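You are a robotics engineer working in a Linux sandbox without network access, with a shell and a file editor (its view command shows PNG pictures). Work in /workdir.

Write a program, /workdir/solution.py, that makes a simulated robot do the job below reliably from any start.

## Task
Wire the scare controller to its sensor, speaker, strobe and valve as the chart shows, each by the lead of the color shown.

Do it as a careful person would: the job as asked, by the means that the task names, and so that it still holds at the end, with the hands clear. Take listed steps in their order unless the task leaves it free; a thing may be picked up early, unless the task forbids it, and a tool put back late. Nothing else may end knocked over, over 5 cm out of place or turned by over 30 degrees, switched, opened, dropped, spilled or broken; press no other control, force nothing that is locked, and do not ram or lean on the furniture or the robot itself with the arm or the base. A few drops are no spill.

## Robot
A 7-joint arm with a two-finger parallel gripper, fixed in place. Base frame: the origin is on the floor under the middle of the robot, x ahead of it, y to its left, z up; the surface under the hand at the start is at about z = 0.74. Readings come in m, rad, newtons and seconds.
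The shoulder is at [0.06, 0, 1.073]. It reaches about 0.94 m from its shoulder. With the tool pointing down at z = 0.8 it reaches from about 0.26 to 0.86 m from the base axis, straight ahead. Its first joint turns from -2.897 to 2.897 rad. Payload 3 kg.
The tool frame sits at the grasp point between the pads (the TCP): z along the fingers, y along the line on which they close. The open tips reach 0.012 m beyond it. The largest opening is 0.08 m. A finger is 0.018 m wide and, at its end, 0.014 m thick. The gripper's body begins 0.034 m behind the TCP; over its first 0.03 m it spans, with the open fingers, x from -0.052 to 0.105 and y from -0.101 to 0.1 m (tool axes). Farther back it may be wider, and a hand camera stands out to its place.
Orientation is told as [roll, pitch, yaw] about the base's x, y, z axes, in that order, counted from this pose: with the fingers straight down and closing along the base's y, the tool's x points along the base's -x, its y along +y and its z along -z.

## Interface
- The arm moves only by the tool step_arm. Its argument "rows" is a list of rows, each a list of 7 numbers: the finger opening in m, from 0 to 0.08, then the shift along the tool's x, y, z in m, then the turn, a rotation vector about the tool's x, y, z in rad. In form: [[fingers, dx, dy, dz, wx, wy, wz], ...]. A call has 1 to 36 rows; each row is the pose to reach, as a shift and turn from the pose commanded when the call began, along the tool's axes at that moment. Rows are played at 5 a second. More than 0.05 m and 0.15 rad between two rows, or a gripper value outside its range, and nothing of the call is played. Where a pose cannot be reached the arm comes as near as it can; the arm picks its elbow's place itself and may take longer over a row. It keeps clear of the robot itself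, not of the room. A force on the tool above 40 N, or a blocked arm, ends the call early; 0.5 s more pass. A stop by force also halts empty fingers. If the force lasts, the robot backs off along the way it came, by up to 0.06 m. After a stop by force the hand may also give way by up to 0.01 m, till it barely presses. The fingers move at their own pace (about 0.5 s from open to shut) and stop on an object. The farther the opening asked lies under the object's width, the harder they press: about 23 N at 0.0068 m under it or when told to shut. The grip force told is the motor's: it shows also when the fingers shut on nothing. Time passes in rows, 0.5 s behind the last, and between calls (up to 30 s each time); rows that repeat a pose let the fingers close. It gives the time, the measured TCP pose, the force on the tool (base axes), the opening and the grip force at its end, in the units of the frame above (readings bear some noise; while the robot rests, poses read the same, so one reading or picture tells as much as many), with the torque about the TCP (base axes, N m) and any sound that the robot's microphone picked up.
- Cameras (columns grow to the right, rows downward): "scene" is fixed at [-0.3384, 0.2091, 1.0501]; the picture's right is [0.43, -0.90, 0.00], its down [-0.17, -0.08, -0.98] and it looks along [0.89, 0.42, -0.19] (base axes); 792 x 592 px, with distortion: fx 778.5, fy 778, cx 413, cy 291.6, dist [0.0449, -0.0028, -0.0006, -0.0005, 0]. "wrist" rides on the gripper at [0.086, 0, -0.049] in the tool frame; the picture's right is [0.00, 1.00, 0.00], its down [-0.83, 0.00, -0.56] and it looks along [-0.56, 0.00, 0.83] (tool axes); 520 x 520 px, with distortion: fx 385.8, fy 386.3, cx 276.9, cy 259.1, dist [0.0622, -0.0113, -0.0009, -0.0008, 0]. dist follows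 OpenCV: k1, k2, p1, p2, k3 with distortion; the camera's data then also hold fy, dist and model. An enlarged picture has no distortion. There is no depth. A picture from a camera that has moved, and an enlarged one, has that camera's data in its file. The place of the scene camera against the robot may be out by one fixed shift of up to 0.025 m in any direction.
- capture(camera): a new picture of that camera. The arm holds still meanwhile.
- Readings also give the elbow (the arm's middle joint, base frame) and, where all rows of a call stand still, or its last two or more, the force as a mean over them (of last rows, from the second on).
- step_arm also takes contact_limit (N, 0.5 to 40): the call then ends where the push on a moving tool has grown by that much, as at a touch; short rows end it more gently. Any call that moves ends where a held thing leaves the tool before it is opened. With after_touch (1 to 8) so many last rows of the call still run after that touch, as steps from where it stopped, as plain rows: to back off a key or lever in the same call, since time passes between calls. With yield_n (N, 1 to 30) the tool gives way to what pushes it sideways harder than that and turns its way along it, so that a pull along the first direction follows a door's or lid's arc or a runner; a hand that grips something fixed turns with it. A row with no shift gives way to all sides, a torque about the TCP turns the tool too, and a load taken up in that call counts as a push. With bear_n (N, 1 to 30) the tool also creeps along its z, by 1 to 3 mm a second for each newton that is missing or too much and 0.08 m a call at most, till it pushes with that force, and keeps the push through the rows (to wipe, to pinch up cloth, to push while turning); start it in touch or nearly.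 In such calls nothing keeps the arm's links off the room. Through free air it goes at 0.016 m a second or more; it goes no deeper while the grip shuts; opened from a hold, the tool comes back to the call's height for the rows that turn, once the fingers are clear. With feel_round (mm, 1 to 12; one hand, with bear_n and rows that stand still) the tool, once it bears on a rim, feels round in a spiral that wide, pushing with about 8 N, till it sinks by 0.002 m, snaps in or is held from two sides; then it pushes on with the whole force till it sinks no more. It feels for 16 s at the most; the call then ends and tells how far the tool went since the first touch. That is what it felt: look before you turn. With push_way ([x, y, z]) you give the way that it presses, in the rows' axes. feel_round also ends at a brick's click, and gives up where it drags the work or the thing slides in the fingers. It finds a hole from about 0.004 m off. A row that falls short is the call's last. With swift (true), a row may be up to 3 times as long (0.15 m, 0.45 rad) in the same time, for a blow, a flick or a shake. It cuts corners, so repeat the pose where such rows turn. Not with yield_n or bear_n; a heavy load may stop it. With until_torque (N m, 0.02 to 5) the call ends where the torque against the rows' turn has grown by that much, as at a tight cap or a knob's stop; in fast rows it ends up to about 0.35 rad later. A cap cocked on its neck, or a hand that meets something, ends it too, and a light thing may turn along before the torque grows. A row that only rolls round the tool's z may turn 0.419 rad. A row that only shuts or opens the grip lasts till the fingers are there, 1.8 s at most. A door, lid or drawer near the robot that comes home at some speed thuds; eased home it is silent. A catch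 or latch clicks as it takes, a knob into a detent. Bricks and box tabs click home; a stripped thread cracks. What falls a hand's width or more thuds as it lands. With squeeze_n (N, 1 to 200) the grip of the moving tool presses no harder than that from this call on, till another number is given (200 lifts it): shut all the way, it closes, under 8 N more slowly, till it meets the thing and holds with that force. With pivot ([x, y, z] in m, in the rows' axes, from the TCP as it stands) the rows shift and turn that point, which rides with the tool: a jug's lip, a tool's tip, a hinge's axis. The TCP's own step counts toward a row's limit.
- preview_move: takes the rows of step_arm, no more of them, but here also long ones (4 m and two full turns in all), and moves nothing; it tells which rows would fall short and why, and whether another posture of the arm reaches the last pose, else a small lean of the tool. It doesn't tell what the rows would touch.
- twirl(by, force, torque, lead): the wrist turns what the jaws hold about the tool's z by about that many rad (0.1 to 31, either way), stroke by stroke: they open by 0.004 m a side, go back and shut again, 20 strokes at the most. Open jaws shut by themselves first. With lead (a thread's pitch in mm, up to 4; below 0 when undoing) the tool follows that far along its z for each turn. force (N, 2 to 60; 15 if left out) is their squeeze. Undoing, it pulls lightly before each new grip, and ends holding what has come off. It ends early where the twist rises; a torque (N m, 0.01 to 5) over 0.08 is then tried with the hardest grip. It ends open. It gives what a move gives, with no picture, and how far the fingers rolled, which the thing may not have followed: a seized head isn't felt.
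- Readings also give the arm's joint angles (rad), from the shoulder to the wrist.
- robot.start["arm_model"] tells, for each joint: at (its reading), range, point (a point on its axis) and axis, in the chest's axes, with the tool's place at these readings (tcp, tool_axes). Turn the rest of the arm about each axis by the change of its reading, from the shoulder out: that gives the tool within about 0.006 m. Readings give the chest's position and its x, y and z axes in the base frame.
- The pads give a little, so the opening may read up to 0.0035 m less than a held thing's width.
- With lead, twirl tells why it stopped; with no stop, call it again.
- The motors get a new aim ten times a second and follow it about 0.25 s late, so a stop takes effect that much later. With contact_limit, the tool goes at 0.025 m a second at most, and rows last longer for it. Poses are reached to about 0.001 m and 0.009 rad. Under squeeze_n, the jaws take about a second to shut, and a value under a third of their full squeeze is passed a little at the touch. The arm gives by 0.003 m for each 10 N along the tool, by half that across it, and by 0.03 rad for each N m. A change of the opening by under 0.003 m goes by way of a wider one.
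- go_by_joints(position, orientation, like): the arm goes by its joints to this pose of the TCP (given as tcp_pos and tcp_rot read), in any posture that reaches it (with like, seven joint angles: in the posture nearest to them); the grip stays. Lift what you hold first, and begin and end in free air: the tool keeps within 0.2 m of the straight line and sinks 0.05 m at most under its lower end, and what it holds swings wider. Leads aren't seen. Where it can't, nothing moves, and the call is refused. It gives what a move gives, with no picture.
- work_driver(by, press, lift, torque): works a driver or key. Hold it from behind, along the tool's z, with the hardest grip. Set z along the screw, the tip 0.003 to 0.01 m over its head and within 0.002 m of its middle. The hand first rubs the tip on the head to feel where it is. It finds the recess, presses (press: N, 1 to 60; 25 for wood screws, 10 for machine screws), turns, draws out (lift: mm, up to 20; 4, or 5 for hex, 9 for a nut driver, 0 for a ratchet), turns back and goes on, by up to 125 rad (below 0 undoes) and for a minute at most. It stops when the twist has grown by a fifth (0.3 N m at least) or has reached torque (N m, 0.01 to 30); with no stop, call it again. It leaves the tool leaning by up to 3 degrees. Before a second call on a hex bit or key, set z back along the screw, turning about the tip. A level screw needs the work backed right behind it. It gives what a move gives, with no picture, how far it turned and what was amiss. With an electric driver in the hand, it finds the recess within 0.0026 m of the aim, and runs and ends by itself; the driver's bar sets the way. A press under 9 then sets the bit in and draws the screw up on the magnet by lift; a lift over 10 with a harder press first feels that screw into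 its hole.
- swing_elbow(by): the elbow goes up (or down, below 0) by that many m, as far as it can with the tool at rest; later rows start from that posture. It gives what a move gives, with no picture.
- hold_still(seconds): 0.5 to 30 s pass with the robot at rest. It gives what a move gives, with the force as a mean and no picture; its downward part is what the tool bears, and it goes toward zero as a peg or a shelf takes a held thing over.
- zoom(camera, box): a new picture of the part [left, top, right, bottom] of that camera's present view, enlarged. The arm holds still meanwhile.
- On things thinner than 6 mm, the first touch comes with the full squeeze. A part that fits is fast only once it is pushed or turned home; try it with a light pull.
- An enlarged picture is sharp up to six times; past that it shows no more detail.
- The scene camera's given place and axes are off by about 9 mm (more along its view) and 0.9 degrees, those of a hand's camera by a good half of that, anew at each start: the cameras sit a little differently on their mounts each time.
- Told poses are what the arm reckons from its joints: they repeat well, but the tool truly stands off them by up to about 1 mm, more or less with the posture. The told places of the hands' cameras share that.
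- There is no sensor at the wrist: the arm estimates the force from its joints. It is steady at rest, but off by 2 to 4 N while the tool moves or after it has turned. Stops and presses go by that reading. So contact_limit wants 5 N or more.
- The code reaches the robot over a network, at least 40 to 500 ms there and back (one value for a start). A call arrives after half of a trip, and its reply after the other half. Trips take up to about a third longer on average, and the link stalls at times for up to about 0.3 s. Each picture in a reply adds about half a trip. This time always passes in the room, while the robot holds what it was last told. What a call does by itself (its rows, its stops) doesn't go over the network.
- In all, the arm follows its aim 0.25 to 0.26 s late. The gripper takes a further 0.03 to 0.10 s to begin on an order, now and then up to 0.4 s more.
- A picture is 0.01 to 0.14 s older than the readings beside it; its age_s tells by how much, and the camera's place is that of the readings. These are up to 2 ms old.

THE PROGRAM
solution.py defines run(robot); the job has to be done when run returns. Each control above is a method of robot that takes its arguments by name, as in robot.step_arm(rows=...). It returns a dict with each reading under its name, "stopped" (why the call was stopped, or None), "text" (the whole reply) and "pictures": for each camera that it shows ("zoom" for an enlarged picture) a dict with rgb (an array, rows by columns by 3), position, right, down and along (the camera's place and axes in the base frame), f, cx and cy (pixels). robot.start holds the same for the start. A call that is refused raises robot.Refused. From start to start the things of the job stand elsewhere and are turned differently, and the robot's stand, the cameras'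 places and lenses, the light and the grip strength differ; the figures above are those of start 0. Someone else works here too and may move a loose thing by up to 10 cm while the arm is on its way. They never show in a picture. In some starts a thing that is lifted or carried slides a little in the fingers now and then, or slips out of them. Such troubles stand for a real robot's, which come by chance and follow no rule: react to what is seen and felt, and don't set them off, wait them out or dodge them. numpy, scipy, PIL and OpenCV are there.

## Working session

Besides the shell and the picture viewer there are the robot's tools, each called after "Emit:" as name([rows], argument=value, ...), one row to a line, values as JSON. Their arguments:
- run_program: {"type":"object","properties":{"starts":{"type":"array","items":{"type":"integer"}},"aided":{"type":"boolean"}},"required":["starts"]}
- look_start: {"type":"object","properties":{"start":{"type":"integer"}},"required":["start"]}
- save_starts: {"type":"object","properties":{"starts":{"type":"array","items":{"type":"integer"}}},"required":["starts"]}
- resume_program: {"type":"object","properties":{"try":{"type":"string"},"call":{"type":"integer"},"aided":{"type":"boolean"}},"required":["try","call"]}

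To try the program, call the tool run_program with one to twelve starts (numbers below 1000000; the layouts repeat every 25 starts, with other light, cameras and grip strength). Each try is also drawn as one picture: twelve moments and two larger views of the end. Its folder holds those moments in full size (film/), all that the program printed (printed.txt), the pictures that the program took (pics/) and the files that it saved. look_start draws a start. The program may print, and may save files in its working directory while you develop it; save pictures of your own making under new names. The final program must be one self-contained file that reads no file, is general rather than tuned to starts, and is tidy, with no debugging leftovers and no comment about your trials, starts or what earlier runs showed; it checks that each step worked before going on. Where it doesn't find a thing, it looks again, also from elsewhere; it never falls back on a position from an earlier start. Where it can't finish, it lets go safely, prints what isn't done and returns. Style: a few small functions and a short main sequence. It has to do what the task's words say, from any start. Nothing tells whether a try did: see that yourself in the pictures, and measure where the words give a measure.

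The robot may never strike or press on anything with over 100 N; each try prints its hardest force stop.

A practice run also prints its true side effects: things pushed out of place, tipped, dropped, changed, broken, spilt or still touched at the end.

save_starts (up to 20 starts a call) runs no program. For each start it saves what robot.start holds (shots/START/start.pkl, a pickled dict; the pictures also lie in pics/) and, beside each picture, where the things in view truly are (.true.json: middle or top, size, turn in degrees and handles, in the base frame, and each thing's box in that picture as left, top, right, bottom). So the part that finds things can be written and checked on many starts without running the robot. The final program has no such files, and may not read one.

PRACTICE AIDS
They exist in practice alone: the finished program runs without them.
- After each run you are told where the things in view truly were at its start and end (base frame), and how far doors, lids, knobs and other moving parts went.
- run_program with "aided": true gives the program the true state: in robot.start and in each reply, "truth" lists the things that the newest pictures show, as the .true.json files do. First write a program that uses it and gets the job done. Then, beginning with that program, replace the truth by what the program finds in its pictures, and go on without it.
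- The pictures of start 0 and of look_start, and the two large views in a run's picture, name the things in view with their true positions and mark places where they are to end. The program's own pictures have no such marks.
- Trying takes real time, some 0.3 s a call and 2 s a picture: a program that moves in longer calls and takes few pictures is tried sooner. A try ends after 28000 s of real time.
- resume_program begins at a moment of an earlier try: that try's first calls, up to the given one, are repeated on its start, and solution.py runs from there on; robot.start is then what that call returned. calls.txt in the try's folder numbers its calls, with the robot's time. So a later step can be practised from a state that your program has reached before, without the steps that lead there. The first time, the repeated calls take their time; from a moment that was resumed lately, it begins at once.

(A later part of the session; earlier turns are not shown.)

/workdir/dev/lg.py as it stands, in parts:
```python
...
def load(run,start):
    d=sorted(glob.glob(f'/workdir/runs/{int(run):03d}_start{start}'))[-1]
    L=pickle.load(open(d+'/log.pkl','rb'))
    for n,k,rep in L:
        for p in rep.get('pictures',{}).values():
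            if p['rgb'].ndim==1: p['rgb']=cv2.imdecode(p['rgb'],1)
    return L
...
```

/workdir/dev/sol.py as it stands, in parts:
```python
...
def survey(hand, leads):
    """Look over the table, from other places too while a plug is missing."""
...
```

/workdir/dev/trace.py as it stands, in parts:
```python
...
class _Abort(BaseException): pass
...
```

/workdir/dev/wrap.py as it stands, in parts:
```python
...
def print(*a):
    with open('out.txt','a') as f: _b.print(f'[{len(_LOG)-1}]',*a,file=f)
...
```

```bash
cd /workdir && sed -n 520,969p dev/sol.py
```

```text
    scene = Scene([], set(), masks, {color: sum(bulk.values()) - bulk[color] for color in bulk})
    eye = views[0].pose[:3, 3]
    for plug in (plug for lead in leads for plug in find_plugs(lead, masks)):
        x, y, _ = eye + (plug.pose[:3, 3] - eye) * (eye[2] - JACK_Z) / (eye[2] - BODY[2])
        jack = min(plug.lead.jacks, key=lambda jack: abs(JACK_X[jack] - x))
        if abs(JACK_X[jack] - x) < 0.008 and y > -0.028 and plug.pose[1, 0] > 0.8:
            scene.plugged.add(jack)
        elif plug.pose[1, 3] > HANGING_Y:
            scene.loose.append(plug)
    return scene


def ends_of(scene, lead):
    """The places of the lead's ends that are in sight."""
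    return ([plug.pose[:3, 3] for plug in scene.loose if plug.lead == lead]
            + [jack_place(jack) for jack in lead.jacks if jack in scene.plugged])


def survey(hand, leads):
    """Look over the table, from other places too while a plug is missing."""
    hand.opening, scenes = 0.08, {}
    for x, lean in ((-0.01, -15), (-0.08, -8), (0.06, 0)):
        hand.aim((x, -0.13, 0), 0.58, lean=lean)
        scene = read_scene([hand.look((side, -0.13, 0), 0.42) for side in (-0.18, 0.18)], leads)
        scenes.setdefault(len(scene.loose) + len(scene.plugged), scene)
        if len(JACK_X) in scenes:
            break
    return scenes[max(scenes)]


def measure_gaps(hand, leads):
    """Look closely at each plug in its jack; give how far each stands out."""
    colors, gaps = {jack: lead.color for lead in leads for jack in lead.jacks}, {}
    ys = np.arange(-0.02, 0.006, 0.0001)
    for jack, x in JACK_X.items():
        hand.aim((0.7 * x, 0, JACK_Z), 0.28, lean=3)
        view = hand.look(jack_place(jack), 0.06)
        top = jack_place(jack) + lattice(np.linspace(-0.003, 0.003, 7), ys, 0.0048)
        colored = view.sample(view.mask(LEAD_TINTS[colors[jack]]), top).mean(0) > 0.5
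        gaps[jack] = -ys[np.argmin(colored)]
    return gaps


# ---------------------------------------------------------------- planning

def hand_points(opening):
    """Points on the fingers, the gripper's body, the camera and the wrist, in the tool's frame."""
    sides = np.array([-1, 1])
    parts = (lattice((-0.009, 0.009), np.linspace(-1, 1, 7) * (opening / 2 + 0.014), (0.012, 0)),
             lattice((-0.009, 0.009), sides * (opening / 2 + 0.024), -0.022),
             lattice((-0.02, 0, 0.02), np.linspace(-0.101, 0.101, 17), -0.034),
             lattice((-0.032, 0.032), np.linspace(-0.101, 0.101, 17), -0.05),
             lattice((-0.052, 0.07, 0.105), np.linspace(-0.021, 0.021, 4), -0.038),
             lattice(sides * 0.06, sides * 0.06, -0.2))
    return np.concatenate([part.reshape(-1, 3) for part in parts])


def has_room(hand, scene, pose, opening, margin):
    """Whether the arm reaches the pose with the hand clear of all solids and plugged-in plugs."""
    blocks = np.array([*SOLIDS, *((JACK_X[jack] - 0.007, -0.04, JACK_X[jack] + 0.007, 0, 0.043)
                                  for jack in scene.plugged)])
    points = apply(pose, hand_points(opening))[:, None]
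    gaps = np.maximum((blocks[:, :2] - points[..., :2]).max(-1), (points - blocks[:, 2:]).max(-1))
    return gaps.min() > margin and hand.reaches(pose)


def clutter(scene, lead, pose, length, width):
    """How much of the other leads lies in a rectangle around the pose; plugs count threefold."""
    points = apply(pose, UNIT_SQUARE * (length, width, 0))
    cells = ((points[..., 1::-1] - (MAP_Y[0], MAP_X[0])) * 1000).astype(np.float32)
    return cv2.remap(scene.clutter[lead.color], cells, None, cv2.INTER_LINEAR).mean()


def side_pose(pose, turn=0):
    """The tool's pose for holding the sides of a plug that lies on the table."""
    return tool_pose((*apply(pose, (-0.005, 0, 0))[:2], GRASP_Z), heading(pose[:3, 0]) + turn)


def plug_grasps(plug):
    """Ways to take a plug: by its sides, or by its ends with the fingers over pin and boot."""
    backward = plug.pose @ flat_pose((0, 0, 0), 180)
    for turn in (0, -12, 12):
        yield Grasp(abs(turn) / 40, SIDES, side_pose(plug.pose, turn), plug)
        yield Grasp(1 + abs(turn) / 40, REVERSED, side_pose(backward, turn), plug)
    askew = {sign * turn: cost for turn, cost in ASKEW_COSTS.items() for sign in (-1, 1)}
    for side, turn, lean, back in product((-90, 90), askew, (LEAN, 25), (0.005, 0.008)):
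        yaw, z = heading(plug.pose[:3, 0]) + side + turn, OVER_PIN_Z if abs(turn) < 40 else GRASP_Z
        place = apply(flat_pose((*plug.pose[:2, 3], z), yaw), (-back, 0, 0))
        cost = 1.1 + askew[turn] + (lean - LEAN) / 30 + (back - 0.005) * 80
        yield Grasp(cost, ENDS, tool_pose(place, yaw, lean), plug)


def cord_points(scene, lead):
    x, y = np.nonzero((scene.masks[lead.color] > 0.5) & (MAP_Y < 0))
    return np.c_[MAP_X[x], MAP_Y[y]]


def cord_grasps(scene, plug):
    """Ways to take a straight piece of the plug's cord, to draw the plug out by it."""
    points = cord_points(scene, plug.lead)
    for point in points[::40]:
        near = points[np.linalg.norm(points - point, axis=1) < 0.014]
        _, spread, axes = np.linalg.svd(near - near.mean(0), full_matrices=False)
        distance = np.linalg.norm(point - plug.pose[:2, 3])
        straight = len(near) > 40 and spread[1] < 0.22 * spread[0]
        if straight and BRINK_Y < point[1] < -0.07 and distance < 0.24:
            for turn in (0, 180):
                pose = tool_pose((*near.mean(0), CORD_Z), heading(axes[0]) + turn, lean=3)
                yield Grasp(2 + 4 * distance, CORD, pose, plug)


def rated(hand, scene, grasps, margin):
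    """The grasps that have room; dearer where it is tight, or other leads lie in the way."""
    for grasp in grasps:
        if has_room(hand, scene, grasp.pose, grasp.hold.opening, margin):
            tight = not has_room(hand, scene, grasp.pose, grasp.hold.opening, 0.0025)
            under = clutter(scene, grasp.plug.lead, grasp.pose, 0.024, grasp.hold.opening + 0.03)
            on_plug = clutter(scene, *grasp.plug, 0.026, 0.014)
            extra = 60 * under if grasp.hold == CORD else 4 * under + 40 * max(on_plug - 0.02, 0)
            yield grasp._replace(cost=grasp.cost + extra + 0.5 * tight)


def hidden_end(scene, lead):
    """Where the second plug is likely to be: at the last that shows of the cord."""
    points = cord_points(scene, lead)
    distances = np.linalg.norm(points - ends_of(scene, lead)[0][:2], axis=1)
    return np.append(points[np.argmax(distances * (distances < 0.38))], 0)


def other_end(scene, plug):
    ends = ends_of(scene, plug.lead)
    if len(ends) == 1:
        ends.append(hidden_end(scene, plug.lead))
    return max(ends, key=lambda end: np.linalg.norm(end - plug.pose[:3, 3]))


def jack_for(scene, plug):
    """The left end of a lead goes to its left jack."""
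    free = sorted((jack for jack in plug.lead.jacks if jack not in scene.plugged), key=JACK_X.get)
    return free[0 if plug.pose[0, 3] < other_end(scene, plug)[0] else -1]


def home_pose(hand, jack, held=None):
    """The tool's pose with the held plug home, rolled about the pin as far as the arm needs."""
    if held is None:
        held = inverse(side_pose(np.eye(4))) @ make_pose((0, 0, BODY[2]))
    for roll in np.radians(range(0, 31, 3)):
        seated = flat_pose(jack_place(jack), 90) @ make_pose((-BODY[0], 0, 0), (-roll, 0, 0))
        pose = seated @ inverse(held)
        if hand.reaches(pose):
            break
    return pose


def pieces(scene, lead):
    """Into how many pieces the leads that lie on top of this one cut it on the map."""
    stats = cv2.connectedComponentsWithStats((scene.masks[lead.color] > 0.5).astype(np.uint8))[2]
    return (stats[1:, cv2.CC_STAT_AREA] > 50).sum()


def agenda(scene, leads, history):
    """Pairs of a lead and whether to lay it aside, the most pressing first.

    A lead that got under a plugged-in one would pull that out again. So all leads but one are
    first laid aside, beyond the loops that are to come, and the topmost is always taken next.
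    """
    count = {lead: len(scene.plugged.intersection(lead.jacks)) for lead in leads}
    ys = {lead: cord_points(scene, lead)[:, 1]
          for lead in leads if not count[lead] and ends_of(scene, lead)}
    near = sorted((lead for lead in ys if (ys[lead] > LOOP_Y).sum() > 100),
                  key=lambda lead: (pieces(scene, lead), ys[lead].mean()))
    far = sorted(ys.keys() - near, key=lambda lead: (pieces(scene, lead), -ys[lead].mean()))
    at_brink = [plug.lead for plug in scene.loose if plug.pose[1, 3] < BRINK_Y and len(ys) > 1]
    pairs = ([(lead, False) for lead in leads if count[lead] == 1]
             + [(lead, True) for lead in at_brink + near[:-1] if history[lead, "aside"] < 4]
             + [(lead, False) for lead in near + far])
    return sorted(pairs, key=lambda pair: sum(history[pair[0], hold] for hold in HOLDS) // 4)


def steps_for(hand, scene, lead, aside):
    """The possible next steps with a lead: to lay an end aside, make room for it or plug it in."""
    for plug in (plug for plug in scene.loose if plug.lead == lead):
        x, y, _ = plug.pose[:3, 3]
        grasps = list(rated(hand, scene, [*plug_grasps(plug), *cord_grasps(scene, plug)], 0.002))
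        cramped = all(grasp.hold != SIDES for grasp in grasps)
        if aside or cramped:
            bonus = 4 * (cramped or y > LOOP_Y - 0.01) - 3 * abs(x)
        else:
            bonus = 3 * np.linalg.norm(jack_place(jack_for(scene, plug)) - other_end(scene, plug))
        bonus += 5 * (y < BRINK_Y)
        for grasp in grasps:
            aim = "aside" if aside else "in" if grasp.hold == SIDES else "room"
            yield Step(aim, grasp._replace(cost=grasp.cost - bonus))
    if len(ends_of(scene, lead)) == 1:
        hidden = Plug(lead, make_pose(hidden_end(scene, lead)))
        for grasp in rated(hand, scene, cord_grasps(scene, hidden), 0.002):
            yield Step("room", grasp._replace(cost=grasp.cost - 4))


def choose_step(hand, scene, leads, history):
    """The cheapest step with the most pressing lead; holds that have failed count as dearer."""
    for lead, aside in agenda(scene, leads, history):
        steps = list(steps_for(hand, scene, lead, aside))
        if steps:
            return min(steps, key=lambda s: s.grasp.cost + history[lead, s.grasp.hold] ** 2 / 2)
    raise Setback("no loose plug can be taken")


def spot_cost(scene, plug, spot, aside):
    """How bad a place is for a plug: crowded, far off, with its cord bent or across other leads."""
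    place, anchor = spot[:3, 3], other_end(scene, plug)
    side, length = np.sign(plug.pose[0, 3] - anchor[0]), np.linalg.norm(place - anchor)
    cost = (10 * clutter(scene, plug.lead, spot, 0.06, 0.06)
            + 3 * clutter(scene, plug.lead, spot, 0.04, 0.016)
            + 2 * np.linalg.norm(place - plug.pose[:3, 3])
            - 2 * spot[:3, 0] @ (place - anchor) / length)
    if anchor[2] == JACK_Z:
        return cost + 10 * abs(length - min(np.linalg.norm(plug.pose[:3, 3] - anchor), 0.27))
    cost += 10 * (max(0.375 - length, 0) + max(0.14 - side * place[0], 0))
    if anchor[1] < LOOP_Y:  # dragged along, the other plug would push the leads beside it
        cost += 12 * max(length - 0.375, 0)
    else:
        anchor = place - (side * 0.36, 0, 0)
    lane = flat_pose((place + anchor) / 2, heading(place - anchor))
    return cost + 10 * clutter(scene, plug.lead, lane, length, 0.02) + 15 * aside * place[1]


def free_spot(hand, scene, grasp, aside):
    """The tool's pose for laying a held plug in the best place where its sides can be taken."""
    plug = grasp.plug
    lying = flat_pose(plug.pose[:3, 3], heading(plug.pose[:3, 0]))
    spots = [flat_pose((x, y, lying[2, 3]), yaw) for x, y, yaw in product(
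        np.arange(-0.27, 0.28, 0.02), np.arange(-0.215, LOOP_Y - 0.015 if aside else -0.12, 0.01),
        range(0, 181, 20))]
    for spot in sorted(spots, key=lambda spot: spot_cost(scene, plug, spot, aside)):
        pose = spot @ inverse(lying) @ grasp.pose
        if has_room(hand, scene, pose, grasp.hold.opening, 0.008) and all(
                has_room(hand, scene, side_pose(spot, turn), SIDES.opening, 0.015)
                for turn in (-15, 15)):
            return pose
    raise Setback(f"there is no free spot for the {plug.lead.color} plug")


def drawn_spot(hand, scene, grasp):
    """The tool's pose for laying a held cord so that its plug is drawn toward the open table."""
    start, plug, anchor = grasp.pose[:3, 3], grasp.plug.pose[:3, 3], other_end(scene, grasp.plug)
    tether = max(np.linalg.norm(start - anchor), 0.12) if anchor[2] == JACK_Z else 1
    length, goal = 0.14 if plug[1] < BRINK_Y else 0.07, (0, -0.1 if plug[1] < LOOP_Y else -0.17)

    def cost(pose):
        drawn = np.linalg.norm(pose[:3, 3] - plug) - np.linalg.norm(start - plug)
        return (3 * abs(drawn - length) + np.linalg.norm((pose[:2, 3] - goal) * (0.3, 2))
                + 0.3 * clutter(scene, grasp.plug.lead, pose, 0.03, 0.05))

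    spots = [moved(grasp.pose, (x, y - start[1], 0)) for x, y in product(
        np.arange(-0.14, 0.15, 0.02), np.arange(-0.21, -0.08, 0.02))]
    for pose in sorted(spots, key=cost):
        slack = np.linalg.norm(pose[:3, 3] - anchor) < tether
        if slack and has_room(hand, scene, pose, CORD.opening, 0.008):
            return pose
    raise Setback(f"the {grasp.plug.lead.color} cord can't be drawn anywhere")


# ---------------------------------------------------------------- handling

def lower(hand, pose):
    """Go down on the pose, and ease off where the fingers or their load touch something."""
    hand.go(moved(pose, (0, -0.004, 0.026)), 0.02)
    hand.settle(moved(pose, (0, 0, 0.016)), 0.0012)
    if not hand.shift((pose - hand.pose)[:3, 3], contact_limit=6):
        hand.shift((0, 0, 0.001))
    elif (hand.pose - pose)[2, 3] > 0.001:
        hand.shift((0, 0, (hand.pose - pose)[2, 3] + 0.0005))


def release(hand):
    """Open the fingers a little and lift them clear."""
    hand.grip(min(max(hand.opening, hand.reading["grip_width"] + 0.01), 0.08))
    hand.shift((0, 0, 0.012))
    hand.play(hand.path(at_height(hand.pose, max(hand.pose[2, 3], HOVER_Z)), 0.02))


def corrected(hand, scene, grasp):
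    """The best grasp of the same kind, after a close look at the plug."""
    view = hand.look(grasp.plug.pose[:3, 3], 0.07)
    plug = fit_plug(view, grasp.plug, view.mask(LEAD_TINTS[grasp.plug.lead.color]), ON_TABLE)
    alike = [other for other in plug_grasps(plug)
             if other.hold == grasp.hold and other.pose[:3, 1] @ grasp.pose[:3, 1] > 0]
    grasp = min(rated(hand, scene, alike, 0), key=lambda other: other.cost, default=None)
    if grasp is None:
        raise Setback(f"the hand has no room at the {plug.lead.color} plug")
    return grasp


def pick(hand, scene, grasp):
    """Take hold, gently where another lead could be flicked away; give the grasp as it was made."""
    hand.opening = grasp.hold.opening
    hand.go(at_height(grasp.pose, HOVER_Z))
    if grasp.hold != CORD:
        grasp = corrected(hand, scene, grasp)
    crowded = clutter(scene, grasp.plug.lead, grasp.pose, 0.03, grasp.hold.opening + 0.008) > 0.005
    lower(hand, grasp.pose)
    if hand.grip(0, GENTLE if crowded else FIRM) > grasp.hold.most:
        hand.grip(grasp.hold.opening)  # another cord is caught: shut again above it
        hand.shift((0, 0, 0.0035))
        hand.grip(0, GENTLE)
    check_hold(hand, grasp)
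    hand.grip(0)
    check_hold(hand, grasp)
    return grasp._replace(pose=hand.pose)


def check_hold(hand, grasp):
    if not grasp.hold.least < hand.reading["grip_width"] < grasp.hold.most:
        raise Setback(f"the {grasp.plug.lead.color} plug isn't held by its {grasp.hold.name}")


def lay_down(hand, scene, grasp, aside):
    """Bring the held end of a lead to a better place on the table."""
    if grasp.hold == CORD:
        spot = drawn_spot(hand, scene, grasp)
    else:
        spot = free_spot(hand, scene, grasp, aside)
    hand.go(at_height(hand.pose, DRAG_Z), 0.012)
    hand.go(at_height(spot, DRAG_Z), 0.015)
    check_hold(hand, grasp)
    lower(hand, spot)
    release(hand)


def push_home(hand, home):
    """Push till the jack resists, and harder if the pin is in; tell whether the plug snapped in."""
    for force in (15, 24):
        hand.shift((0, 0.035, 0), contact_limit=force)
        if "snap" in hand.reading.get("heard", ""):
            return True
        if (home - hand.pose)[1, 3] > 0.006:
            break
    return False


def carry_to(hand, jack, plug):
    """Bring the plug just taken before the jack; give its likely pose in the tool's frame."""
    x, y, z = plug.pose[:3, 3]
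    held = inverse(hand.pose) @ flat_pose((x, y, max(z, BODY[2])), heading(-hand.pose[:3, 0]))
    held[1, 3] = 0
    before = moved(home_pose(hand, jack, held), (0, -plug.lead.pin - 0.018, 0))
    hand.go(at_height(moved(hand.pose, -0.015 * plug.pose[:3, 0]), CARRY_Z), 0.015)
    hand.go(at_height(moved(before, (0, -0.03, 0)), CARRY_Z), 0.02)
    hand.go(before, 0.01)
    return held


def measure_held(hand, lead, held):
    """See how the plug sits in the fingers; give its pose in the tool's frame."""
    plug = Plug(lead, hand.pose @ held)
    view = hand.look(plug.pose[:3, 3], 0.045)
    return inverse(hand.pose) @ fit_plug(view, plug, held_mask(view, plug), IN_FINGERS).pose


def plug_in(hand, scene, grasp):
    """Push the held plug home in its jack; where the pin misses the hole, try close by."""
    lead, jack = grasp.plug.lead, jack_for(scene, grasp.plug)
    held = carry_to(hand, jack, grasp.plug)
    for x, z in ((0, 0), (0, 2), (0, -2), (2, 0), (-2, 0), (0, 4), (0, -4)):
        check_hold(hand, grasp)
        held = measure_held(hand, lead, held)
        home = moved(home_pose(hand, jack, held), (x / 1000, 0, z / 1000))
        if not has_room(hand, scene, home, 2 * BODY[1], -0.001):
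            raise Setback(f"the {lead.color} plug has slid too far in the fingers")
        hand.settle(moved(home, (0, -lead.pin - 0.006, 0)), 0.0007)
        if push_home(hand, home):
            release(hand)
            return
        short = (home - hand.pose)[1, 3]
        hand.shift((0, short - lead.pin - 0.008, 0))
        if short < 0.005:  # the pin was in the hole, so it is the hold that is amiss
            break
    raise Setback(f"the {lead.color} plug doesn't go into {jack}")


def press_again(hand, jack, gap):
    """Take a plug that stands in its jack and push it home."""
    pose = moved(home_pose(hand, jack), (0, -gap, 0))
    hand.opening = 0.022
    hand.go(at_height(pose, HOVER_Z))
    hand.settle(pose, 0.001)
    hand.grip(0)
    push_home(hand, pose)
    release(hand)


def let_go(hand):
    """After a setback: lay down what is held, away from the boxes, and lift the hand."""
    if hand.opening == 0 and hand.reading["grip_width"] > CORD.least and hand.pose[2, 3] > 0.035:
        hand.shift((0, min(-0.14 - hand.pose[1, 3], 0), 0), contact_limit=20)
        hand.shift((0, 0, 0.01 - hand.pose[2, 3]), contact_limit=7)
        hand.shift((0, 0, 0.001))
    release(hand)


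# ---------------------------------------------------------------- the job

def take_step(hand, scene, step, history):
    """Do the step; the history counts each lead's steps and the holds that have failed on it."""
    aim, (_, hold, _, (lead, _)) = step
    history[lead, aim] += 1
    history[lead, hold] += 1  # counts as failed till it is done
    grasp = pick(hand, scene, step.grasp)
    if aim == "in":
        plug_in(hand, scene, grasp)
    else:
        lay_down(hand, scene, grasp, aim == "aside")
    history[lead, hold] = history[lead, SIDES] = history["setbacks in a row"] = 0


def wire(hand, leads):
    """Look and do one step, over and over; give the jacks whose plug isn't home in the end."""
    history = Counter()
    for _ in range(60):
        try:
            scene = survey(hand, leads)
            if scene.plugged != JACK_X.keys():
                take_step(hand, scene, choose_step(hand, scene, leads, history), history)
                continue
            gaps = {jack: gap for jack, gap in measure_gaps(hand, leads).items() if gap > HOME_GAP}
            if all(history[jack] >= 3 for jack in gaps):
                return sorted(gaps)
            for jack, gap in gaps.items():
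                history[jack] += 1
                press_again(hand, jack, gap)
        except Setback as setback:
            print("Setback:", setback)
            let_go(hand)
            history["setbacks in a row"] += 1
            if history["setbacks in a row"] == 10:
                break
    return sorted(JACK_X.keys() - survey(hand, leads).plugged)


def run(robot):
    hand = Hand(robot)
    try:
        hand.origin = find_row(hand)
        calibrate(hand)
        missing = ", ".join(wire(hand, read_chart(hand)))
        print(f"Not plugged in: {missing}" if missing else "All four leads are plugged in.")
    except (Setback, robot.Refused) as trouble:
        let_go(hand)
        print("The wiring isn't done:", trouble)
```

```bash
cd /workdir && cat runs/023_start132/calls.txt; ls runs/023_start132 runs/023_start132/pics; cat dev/build.sh; cat dev/wrap.py; cat dev/trace.py
```

```text
1 2.4 s step_arm
2 2.5 s capture
3 3.3 s step_arm
4 3.4 s capture
5 4.2 s step_arm
6 4.2 s capture
7 5.1 s step_arm
8 5.2 s capture
9 6.1 s step_arm
10 6.1 s capture
11 7.0 s step_arm
12 7.1 s capture
13 8.7 s step_arm
14 8.7 s capture
15 9.6 s step_arm
16 9.7 s capture
17 11.1 s step_arm
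18 12.5 s step_arm
19 15.0 s step_arm
20 15.8 s step_arm
runs/023_start132:
calls.txt
film
film.png
pics
printed.txt
solution.py

runs/023_start132/pics:
000_scene.json
000_scene.png
000_wrist.json
000_wrist.png
003_wrist.json
003_wrist.png
006_wrist.json
006_wrist.png
008_wrist.json
008_wrist.png
011_wrist.json
011_wrist.png
013_wrist.json
013_wrist.png
015_wrist.json
015_wrist.png
017_wrist.json
017_wrist.png
019_wrist.json
019_wrist.png
cd /workdir; cat dev/sol.py ${1:+dev/$1.py} dev/trace.py dev/wrap.py > solution.py; python3 -m py_compile solution.py


import builtins as _b, pickle as _pk, zlib as _z, traceback as _tb
def print(*a):
    with open('out.txt','a') as f: _b.print(f'[{len(_LOG)-1}]',*a,file=f)
_LOG=[]
class _Rec:
    def __init__(s,r):
        s._r=r; s.start=r.start; s.Refused=r.Refused; _LOG.append(('start',{},r.start))
    def __getattr__(s,n):
        def f(**k):
            rep=getattr(s._r,n)(**k); _LOG.append((n,k,rep)); return rep
        return f
_run=run
def run(robot):
    try: _run(_Rec(robot))
    except _Abort: pass
    except Exception:
        print(_tb.format_exc()); raise
    finally:
        for n,k,rep in _LOG:
            for p in rep.get('pictures',{}).values():
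                if p['rgb'].ndim==3: p['rgb']=cv2.imencode('.png',p['rgb'])[1].ravel()
        _pk.dump(_LOG,open('log.pkl','wb'))


_play=Hand.play
def _p(self,steps,**o):
    r=_play(self,steps,**o); q=self.reading
    print('   mv',np.round(self.pose[:3,3]*1000,1),'yaw %.0f'%heading(-self.pose[:3,0]),(q['stopped'] or '')[11:60],'F',q['force'],'w',q['grip_width'],q.get('heard',''),'SHORT' if 'out of reach' in q['text'] else '')
    return r
Hand.play=_p
_fit=fit_plug
def fit_plug(view,plug,*a):
    r=_fit(view,plug,*a); d=inverse(plug.pose)@r.pose
    print('  fit',plug.lead.color,np.round(r.pose[:3,3]*1000,1),'hd %.0f'%heading(r.pose[:3,0]),'d',np.round(d[:3,3]*1000,1),np.round(np.degrees(rotvec_of(d)),1))
    return r
_cg=choose_step
def choose_step(hand,scene,leads,failures):
    st=_cg(hand,scene,leads,failures); g=st.grasp
    print('CHOOSE',g.plug.lead.color,g.hold.name,np.round(g.pose[:3,3]*1000),'yaw %.0f'%heading(-g.pose[:3,0]),'cost %.2f'%g.cost, jack_for(scene,g.plug) if st.aim=='in' else st.aim,[int(pieces(scene,l)) for l in leads])
    return st
_rs=read_scene
def read_scene(views,leads):
    s=_rs(views,leads)
    print('SCENE t=%.0f'%[r for n,k,r in _LOG if 't' in r][-1]['t'],' '.join('%s(%.0f,%.0f,%.0f)'%(p.lead.color[0],p.pose[0,3]*1000,p.pose[1,3]*1000,heading(p.pose[:3,0])) for p in s.loose),{k:0 for k in sorted(s.plugged)})
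    return s
_cal=calibrate
def calibrate(hand):
    _cal(hand); print('CAL',np.round(hand.origin[:3,3],4),round(heading(hand.origin[:3,0]),2),np.round(hand.gains,2))
    _pk.dump((hand.origin,hand.mount_error,hand.gains),open('cal.pkl','wb'))
class _Abort(BaseException): pass
_sv=survey; _lgo=let_go; _N=[0]
def let_go(hand):
    _N[0]+=1; _lgo(hand)
def survey(hand,leads):
    s=_sv(hand,leads)
    if len(s.plugged)<8 and (_N[0]>=8 or hand.reading['t']>1200) or hand.reading['t']>1400: print('ABORT'); raise _Abort()
    return s
_ph=push_home
def push_home(hand,home):
    r=_ph(hand,home); print('PUSH',r,np.round((hand.pose-home)[:3,3]*1000,1)); return r
_pa=press_again
def press_again(hand,*a):
    print('PRESS',*a); return _pa(hand,*a)
_mg=measure_gaps
def measure_gaps(hand,leads):
    g=_mg(hand,leads); print('GAPS',{k:round(float(v)*1000,1) for k,v in g.items()}); return g
```

```bash
cd /workdir && python3 - <<'E'
import cv2,glob,json,numpy as np
rows=[]
for s in (130,132):
    fs=sorted(glob.glob(f'runs/023_start{s}/pics/*wrist.png'))[1:]
    ims=[cv2.resize(cv2.imread(f),(390,390)) for f in fs]
    for f in fs:
        j=json.load(open(f.replace('.png','.json'))); print(s,f[-13:],j.get('position'),j.get('along'))
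    rows+= [np.hstack(ims[:4]),np.hstack(ims[4:8])]
cv2.imwrite('dev/pics/a.png',np.vstack(rows))
E
ls dev/pics pics 2>/dev/null | head
```

```text
130 003_wrist.png [-0.0329, 0.3956, 1.1695] [0.3846, 0.4084, -0.8279]
130 006_wrist.png [-0.0315, 0.3956, 1.1694] [0.381, 0.4115, -0.828]
130 009_wrist.png [-0.029, 0.3944, 1.1692] [0.377, 0.4149, -0.8281]
130 011_wrist.png [-0.0289, 0.3944, 1.1692] [0.3772, 0.4149, -0.8281]
130 013_wrist.png [-0.0289, 0.3944, 1.1692] [0.3772, 0.4148, -0.8281]
130 016_wrist.png [-0.0277, 0.3951, 1.1678] [0.3771, 0.4147, -0.8281]
130 018_wrist.png [-0.0277, 0.3951, 1.1678] [0.3771, 0.4148, -0.8281]
130 020_wrist.png [0.0311, 0.4318, 1.0232] [0.2269, 0.6604, -0.7158]
132 003_wrist.png [-0.1483, 0.3635, 1.1313] [0.5426, 0.1424, -0.8278]
132 006_wrist.png [-0.1485, 0.3634, 1.1313] [0.5433, 0.142, -0.8274]
132 008_wrist.png [-0.1485, 0.3634, 1.1313] [0.5432, 0.1419, -0.8275]
132 011_wrist.png [-0.1485, 0.3634, 1.1313] [0.5433, 0.1419, -0.8275]
132 013_wrist.png [-0.1485, 0.3634, 1.1313] [0.5432, 0.142, -0.8275]
132 015_wrist.png [-0.1485, 0.3634, 1.1313] [0.5432, 0.1419, -0.8275]
132 017_wrist.png [-0.1318, 0.3776, 1.1184] [0.5374, 0.1784, -0.8242]
132 019_wrist.png [-0.1312, 0.3776, 1.1186] [0.5361, 0.1837, -0.8239]
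pics:
a.png
b.png
m0.png
m1.png
m2.png
w.png
```

```bash
cd /workdir && python3 - <<'E'
import cv2,glob,json,numpy as np
rows=[]
for s in (130,132):
    fs=sorted(glob.glob(f'runs/023_start{s}/pics/*wrist.png'))[1:]
    ims=[cv2.resize(cv2.imread(f),(330,330)) for f in fs]
    rows+= [np.hstack(ims[:4]),np.hstack(ims[4:8])]
cv2.imwrite('pics/a.png',np.vstack(rows))
E
```

```text
(no output)
```

View /workdir/pics/a.png

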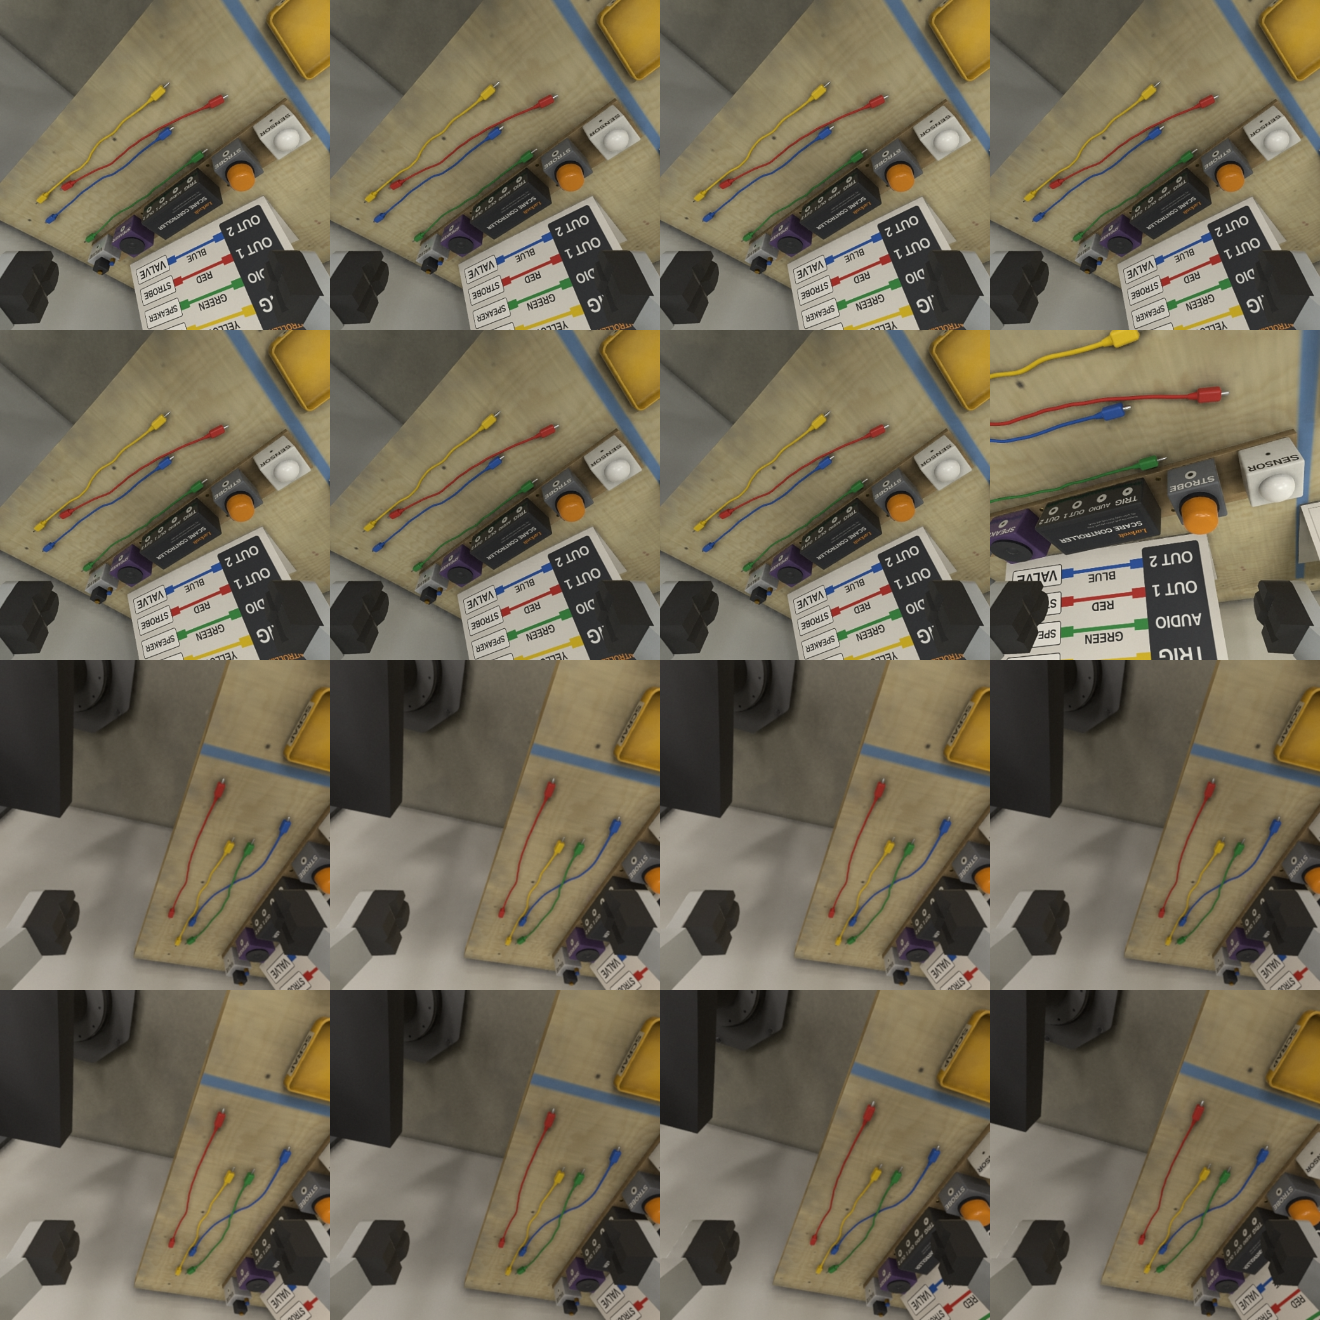

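View /workdir/runs/023_start132/film.png

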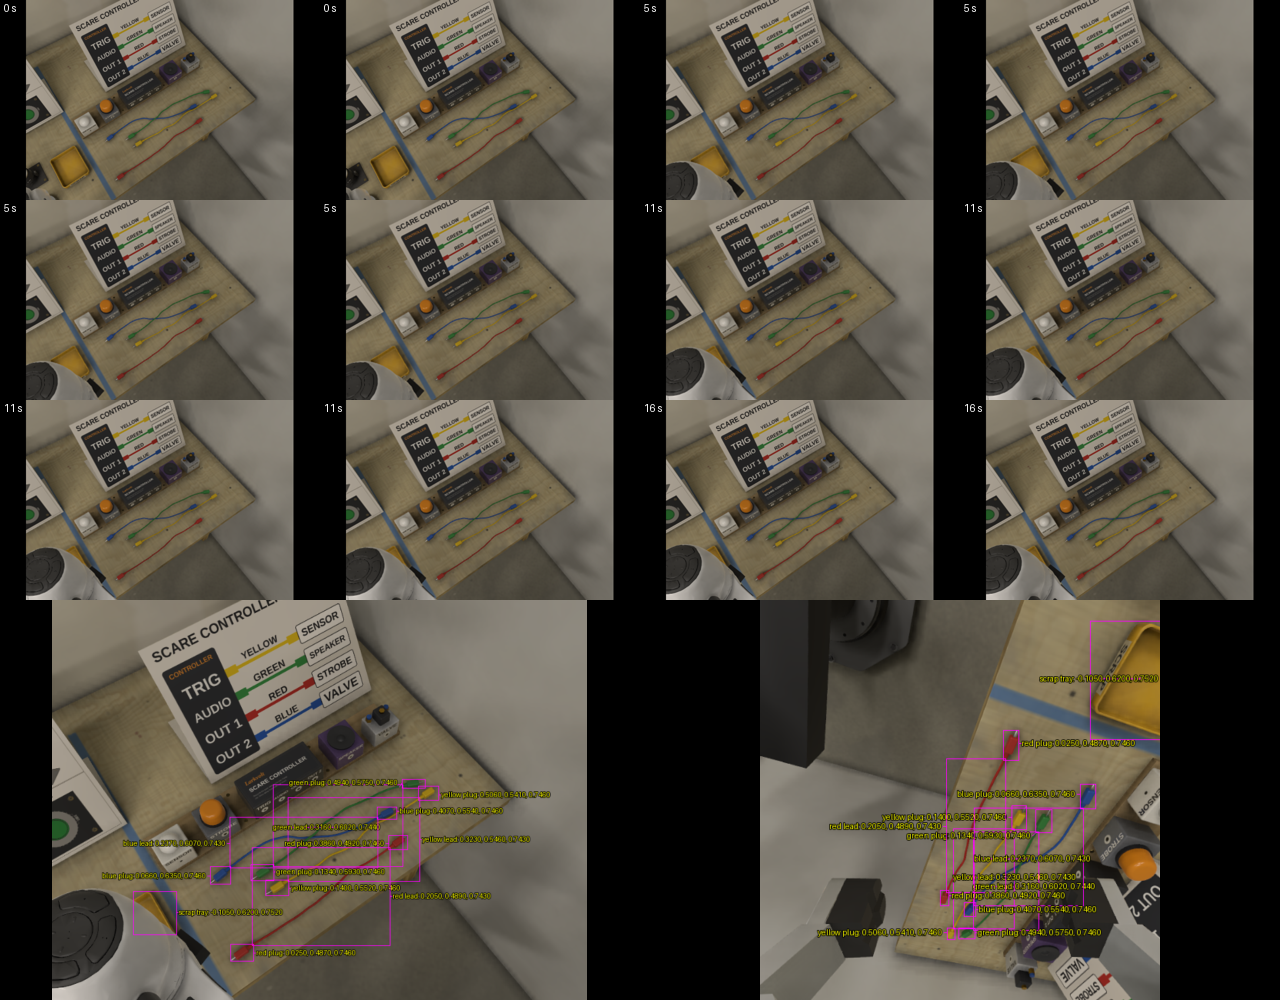

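```bash
cd /workdir && cat > dev/up.py <<'E'


def wire(hand, leads):
    print('LEADS', [l.color for l in leads]); s = survey(hand, leads); print('FOUND', len(s.loose)); raise _Abort()
E
sh dev/build.sh up; for s in 130 132 125 126 133 139 140 141 143 144 145 147; do python3 -c "
import json
j=json.load(open('runs/023_start$s/pics/000_wrist.json')); k=json.load(open('runs/023_start$s/pics/000_scene.json')); print($s,j['position'],j['along'],k['position'],k['along'])"; done
```

```text
130 [-0.2707, 0.448, 1.1666] [0.5611, 0.0018, -0.8277] [-0.532, 0.1312, 1.2101] [0.8166, 0.4394, -0.3743]
132 [-0.2166, 0.3635, 1.1233] [0.5629, -0.0003, -0.8266] [0.0402, 0.2393, 1.7339] [0.262, 0.3772, -0.8883]
125 [-0.0117, 0.5154, 1.1542] [0.5634, 0.0005, -0.8262] [-0.3668, 0.2428, 1.0795] [0.913, 0.3455, -0.2167]
126 [-0.1171, 0.4695, 1.133] [0.5625, 0.0021, -0.8268] [-0.3824, 0.1316, 1.2274] [0.7954, 0.3599, -0.4876]
133 [0.149, 0.3504, 1.069] [0.5626, -0.0001, -0.8267] [-0.425, 0.2986, 1.2067] [0.874, 0.2159, -0.4354]
139 [0.0232, 0.4128, 1.0952] [0.5621, 0.0029, -0.827] [-0.5513, 0.3102, 1.0755] [0.9592, 0.1525, -0.2381]
140 [0.1102, 0.4697, 1.1133] [0.5624, 0.0001, -0.8269] [-0.4723, 0.1799, 1.1436] [0.8353, 0.4397, -0.33]
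141 [0.2159, 0.3795, 1.1642] [0.563, 0.001, -0.8265] [-0.2561, -0.0925, 1.1009] [0.6552, 0.7106, -0.2564]
143 [-0.1083, 0.5009, 1.1061] [0.563, -0.0003, -0.8265] [0.2982, 0.2978, 1.7096] [-0.0724, 0.3077, -0.9487]
144 [-0.0904, 0.4738, 1.166] [0.5613, -0.0015, -0.8276] [-0.4483, 0.1811, 1.2024] [0.8318, 0.3975, -0.3875]
145 [0.3136, 0.2759, 1.1663] [0.5623, 0.0007, -0.8269] [-0.1701, 0.3106, 1.5981] [0.4432, 0.3134, -0.8398]
147 [0.0558, 0.4361, 1.1533] [0.5621, 0.0009, -0.8271] [-0.3489, 0.3002, 1.4175] [0.6947, 0.3135, -0.6474]
```

Emit:
run_program(starts=[130,132])

```text
start 130: the program ran to its end; ended at 21 s after 22 calls; force stops 0; side effects: none; picture: runs/024_start130/film.png
truly, at the start (base frame, m): yellow lead middle [0.264, 0.474, 0.743]; yellow plug middle [0.081, 0.48, 0.746], turned -25.0 degrees; yellow plug middle [0.447, 0.468, 0.746], turned 5.0 degrees; green lead middle [0.3, 0.623, 0.743]; green plug middle [0.117, 0.624, 0.746], turned 8.0 degrees; green plug middle [0.483, 0.623, 0.746], turned 18.0 degrees; red lead middle [0.196, 0.522, 0.743]; red plug middle [0.02, 0.56, 0.746], turned 55.0 degrees; red plug middle [0.374, 0.487, 0.746], turned -106.0 degrees; blue lead middle [0.31, 0.53, 0.743]; blue plug middle [0.13, 0.543, 0.746], turned 12.0 degrees; blue plug middle [0.49, 0.517, 0.746], turned 1.0 degrees; knurled bezel middle [-0.27, 0.495, 0.753], turned 90.0 degrees; scrap tray middle [-0.155, 0.57, 0.752], turned 0.0 degrees
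truly, at the end (base frame, m): yellow lead middle [0.264, 0.474, 0.743]; yellow plug middle [0.081, 0.48, 0.746], turned -25.0 degrees; green lead middle [0.3, 0.623, 0.743]; green plug middle [0.117, 0.624, 0.746], turned 8.0 degrees; green plug middle [0.483, 0.623, 0.746], turned 18.0 degrees; red lead middle [0.196, 0.522, 0.743]; red plug middle [0.02, 0.56, 0.746], turned 55.0 degrees; red plug middle [0.374, 0.487, 0.746], turned -106.0 degrees; blue lead middle [0.31, 0.53, 0.743]; blue plug middle [0.13, 0.543, 0.746], turned 12.0 degrees; scrap tray middle [-0.155, 0.57, 0.752], turned 0.0 degrees

start 132: the program ran to its end; ended at 15 s after 22 calls; force stops 0; side effects: none; picture: runs/024_start132/film.png
truly, at the start (base frame, m): yellow lead middle [0.323, 0.546, 0.743]; yellow plug middle [0.14, 0.552, 0.746], turned -35.0 degrees; yellow plug middle [0.506, 0.541, 0.746], turned -15.0 degrees; green lead middle [0.316, 0.602, 0.744]; green plug middle [0.134, 0.593, 0.746], turned 7.0 degrees; green plug middle [0.494, 0.575, 0.746], turned 29.0 degrees; red lead middle [0.205, 0.489, 0.743]; red plug middle [0.025, 0.487, 0.746], turned -2.0 degrees; red plug middle [0.386, 0.492, 0.746], turned -19.0 degrees; blue lead middle [0.237, 0.607, 0.743]; blue plug middle [0.066, 0.635, 0.746], turned -21.0 degrees; blue plug middle [0.407, 0.554, 0.746], turned 37.0 degrees; knurled bezel middle [-0.22, 0.545, 0.753], turned 90.0 degrees; scrap tray middle [-0.105, 0.62, 0.752], turned 0.0 degrees
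truly, at the end (base frame, m): yellow lead middle [0.323, 0.546, 0.743]; yellow plug middle [0.14, 0.552, 0.746], turned -35.0 degrees; yellow plug middle [0.506, 0.541, 0.746], turned -15.0 degrees; green lead middle [0.316, 0.602, 0.744]; green plug middle [0.134, 0.593, 0.746], turned 7.0 degrees; green plug middle [0.494, 0.575, 0.746], turned 29.0 degrees; red lead middle [0.205, 0.489, 0.743]; red plug middle [0.025, 0.487, 0.746], turned -2.0 degrees; red plug middle [0.386, 0.492, 0.746], turned -19.0 degrees; blue lead middle [0.237, 0.607, 0.743]; blue plug middle [0.066, 0.635, 0.746], turned -21.0 degrees; blue plug middle [0.407, 0.554, 0.746], turned 37.0 degrees; scrap tray middle [-0.105, 0.62, 0.752], turned 0.0 degrees
```

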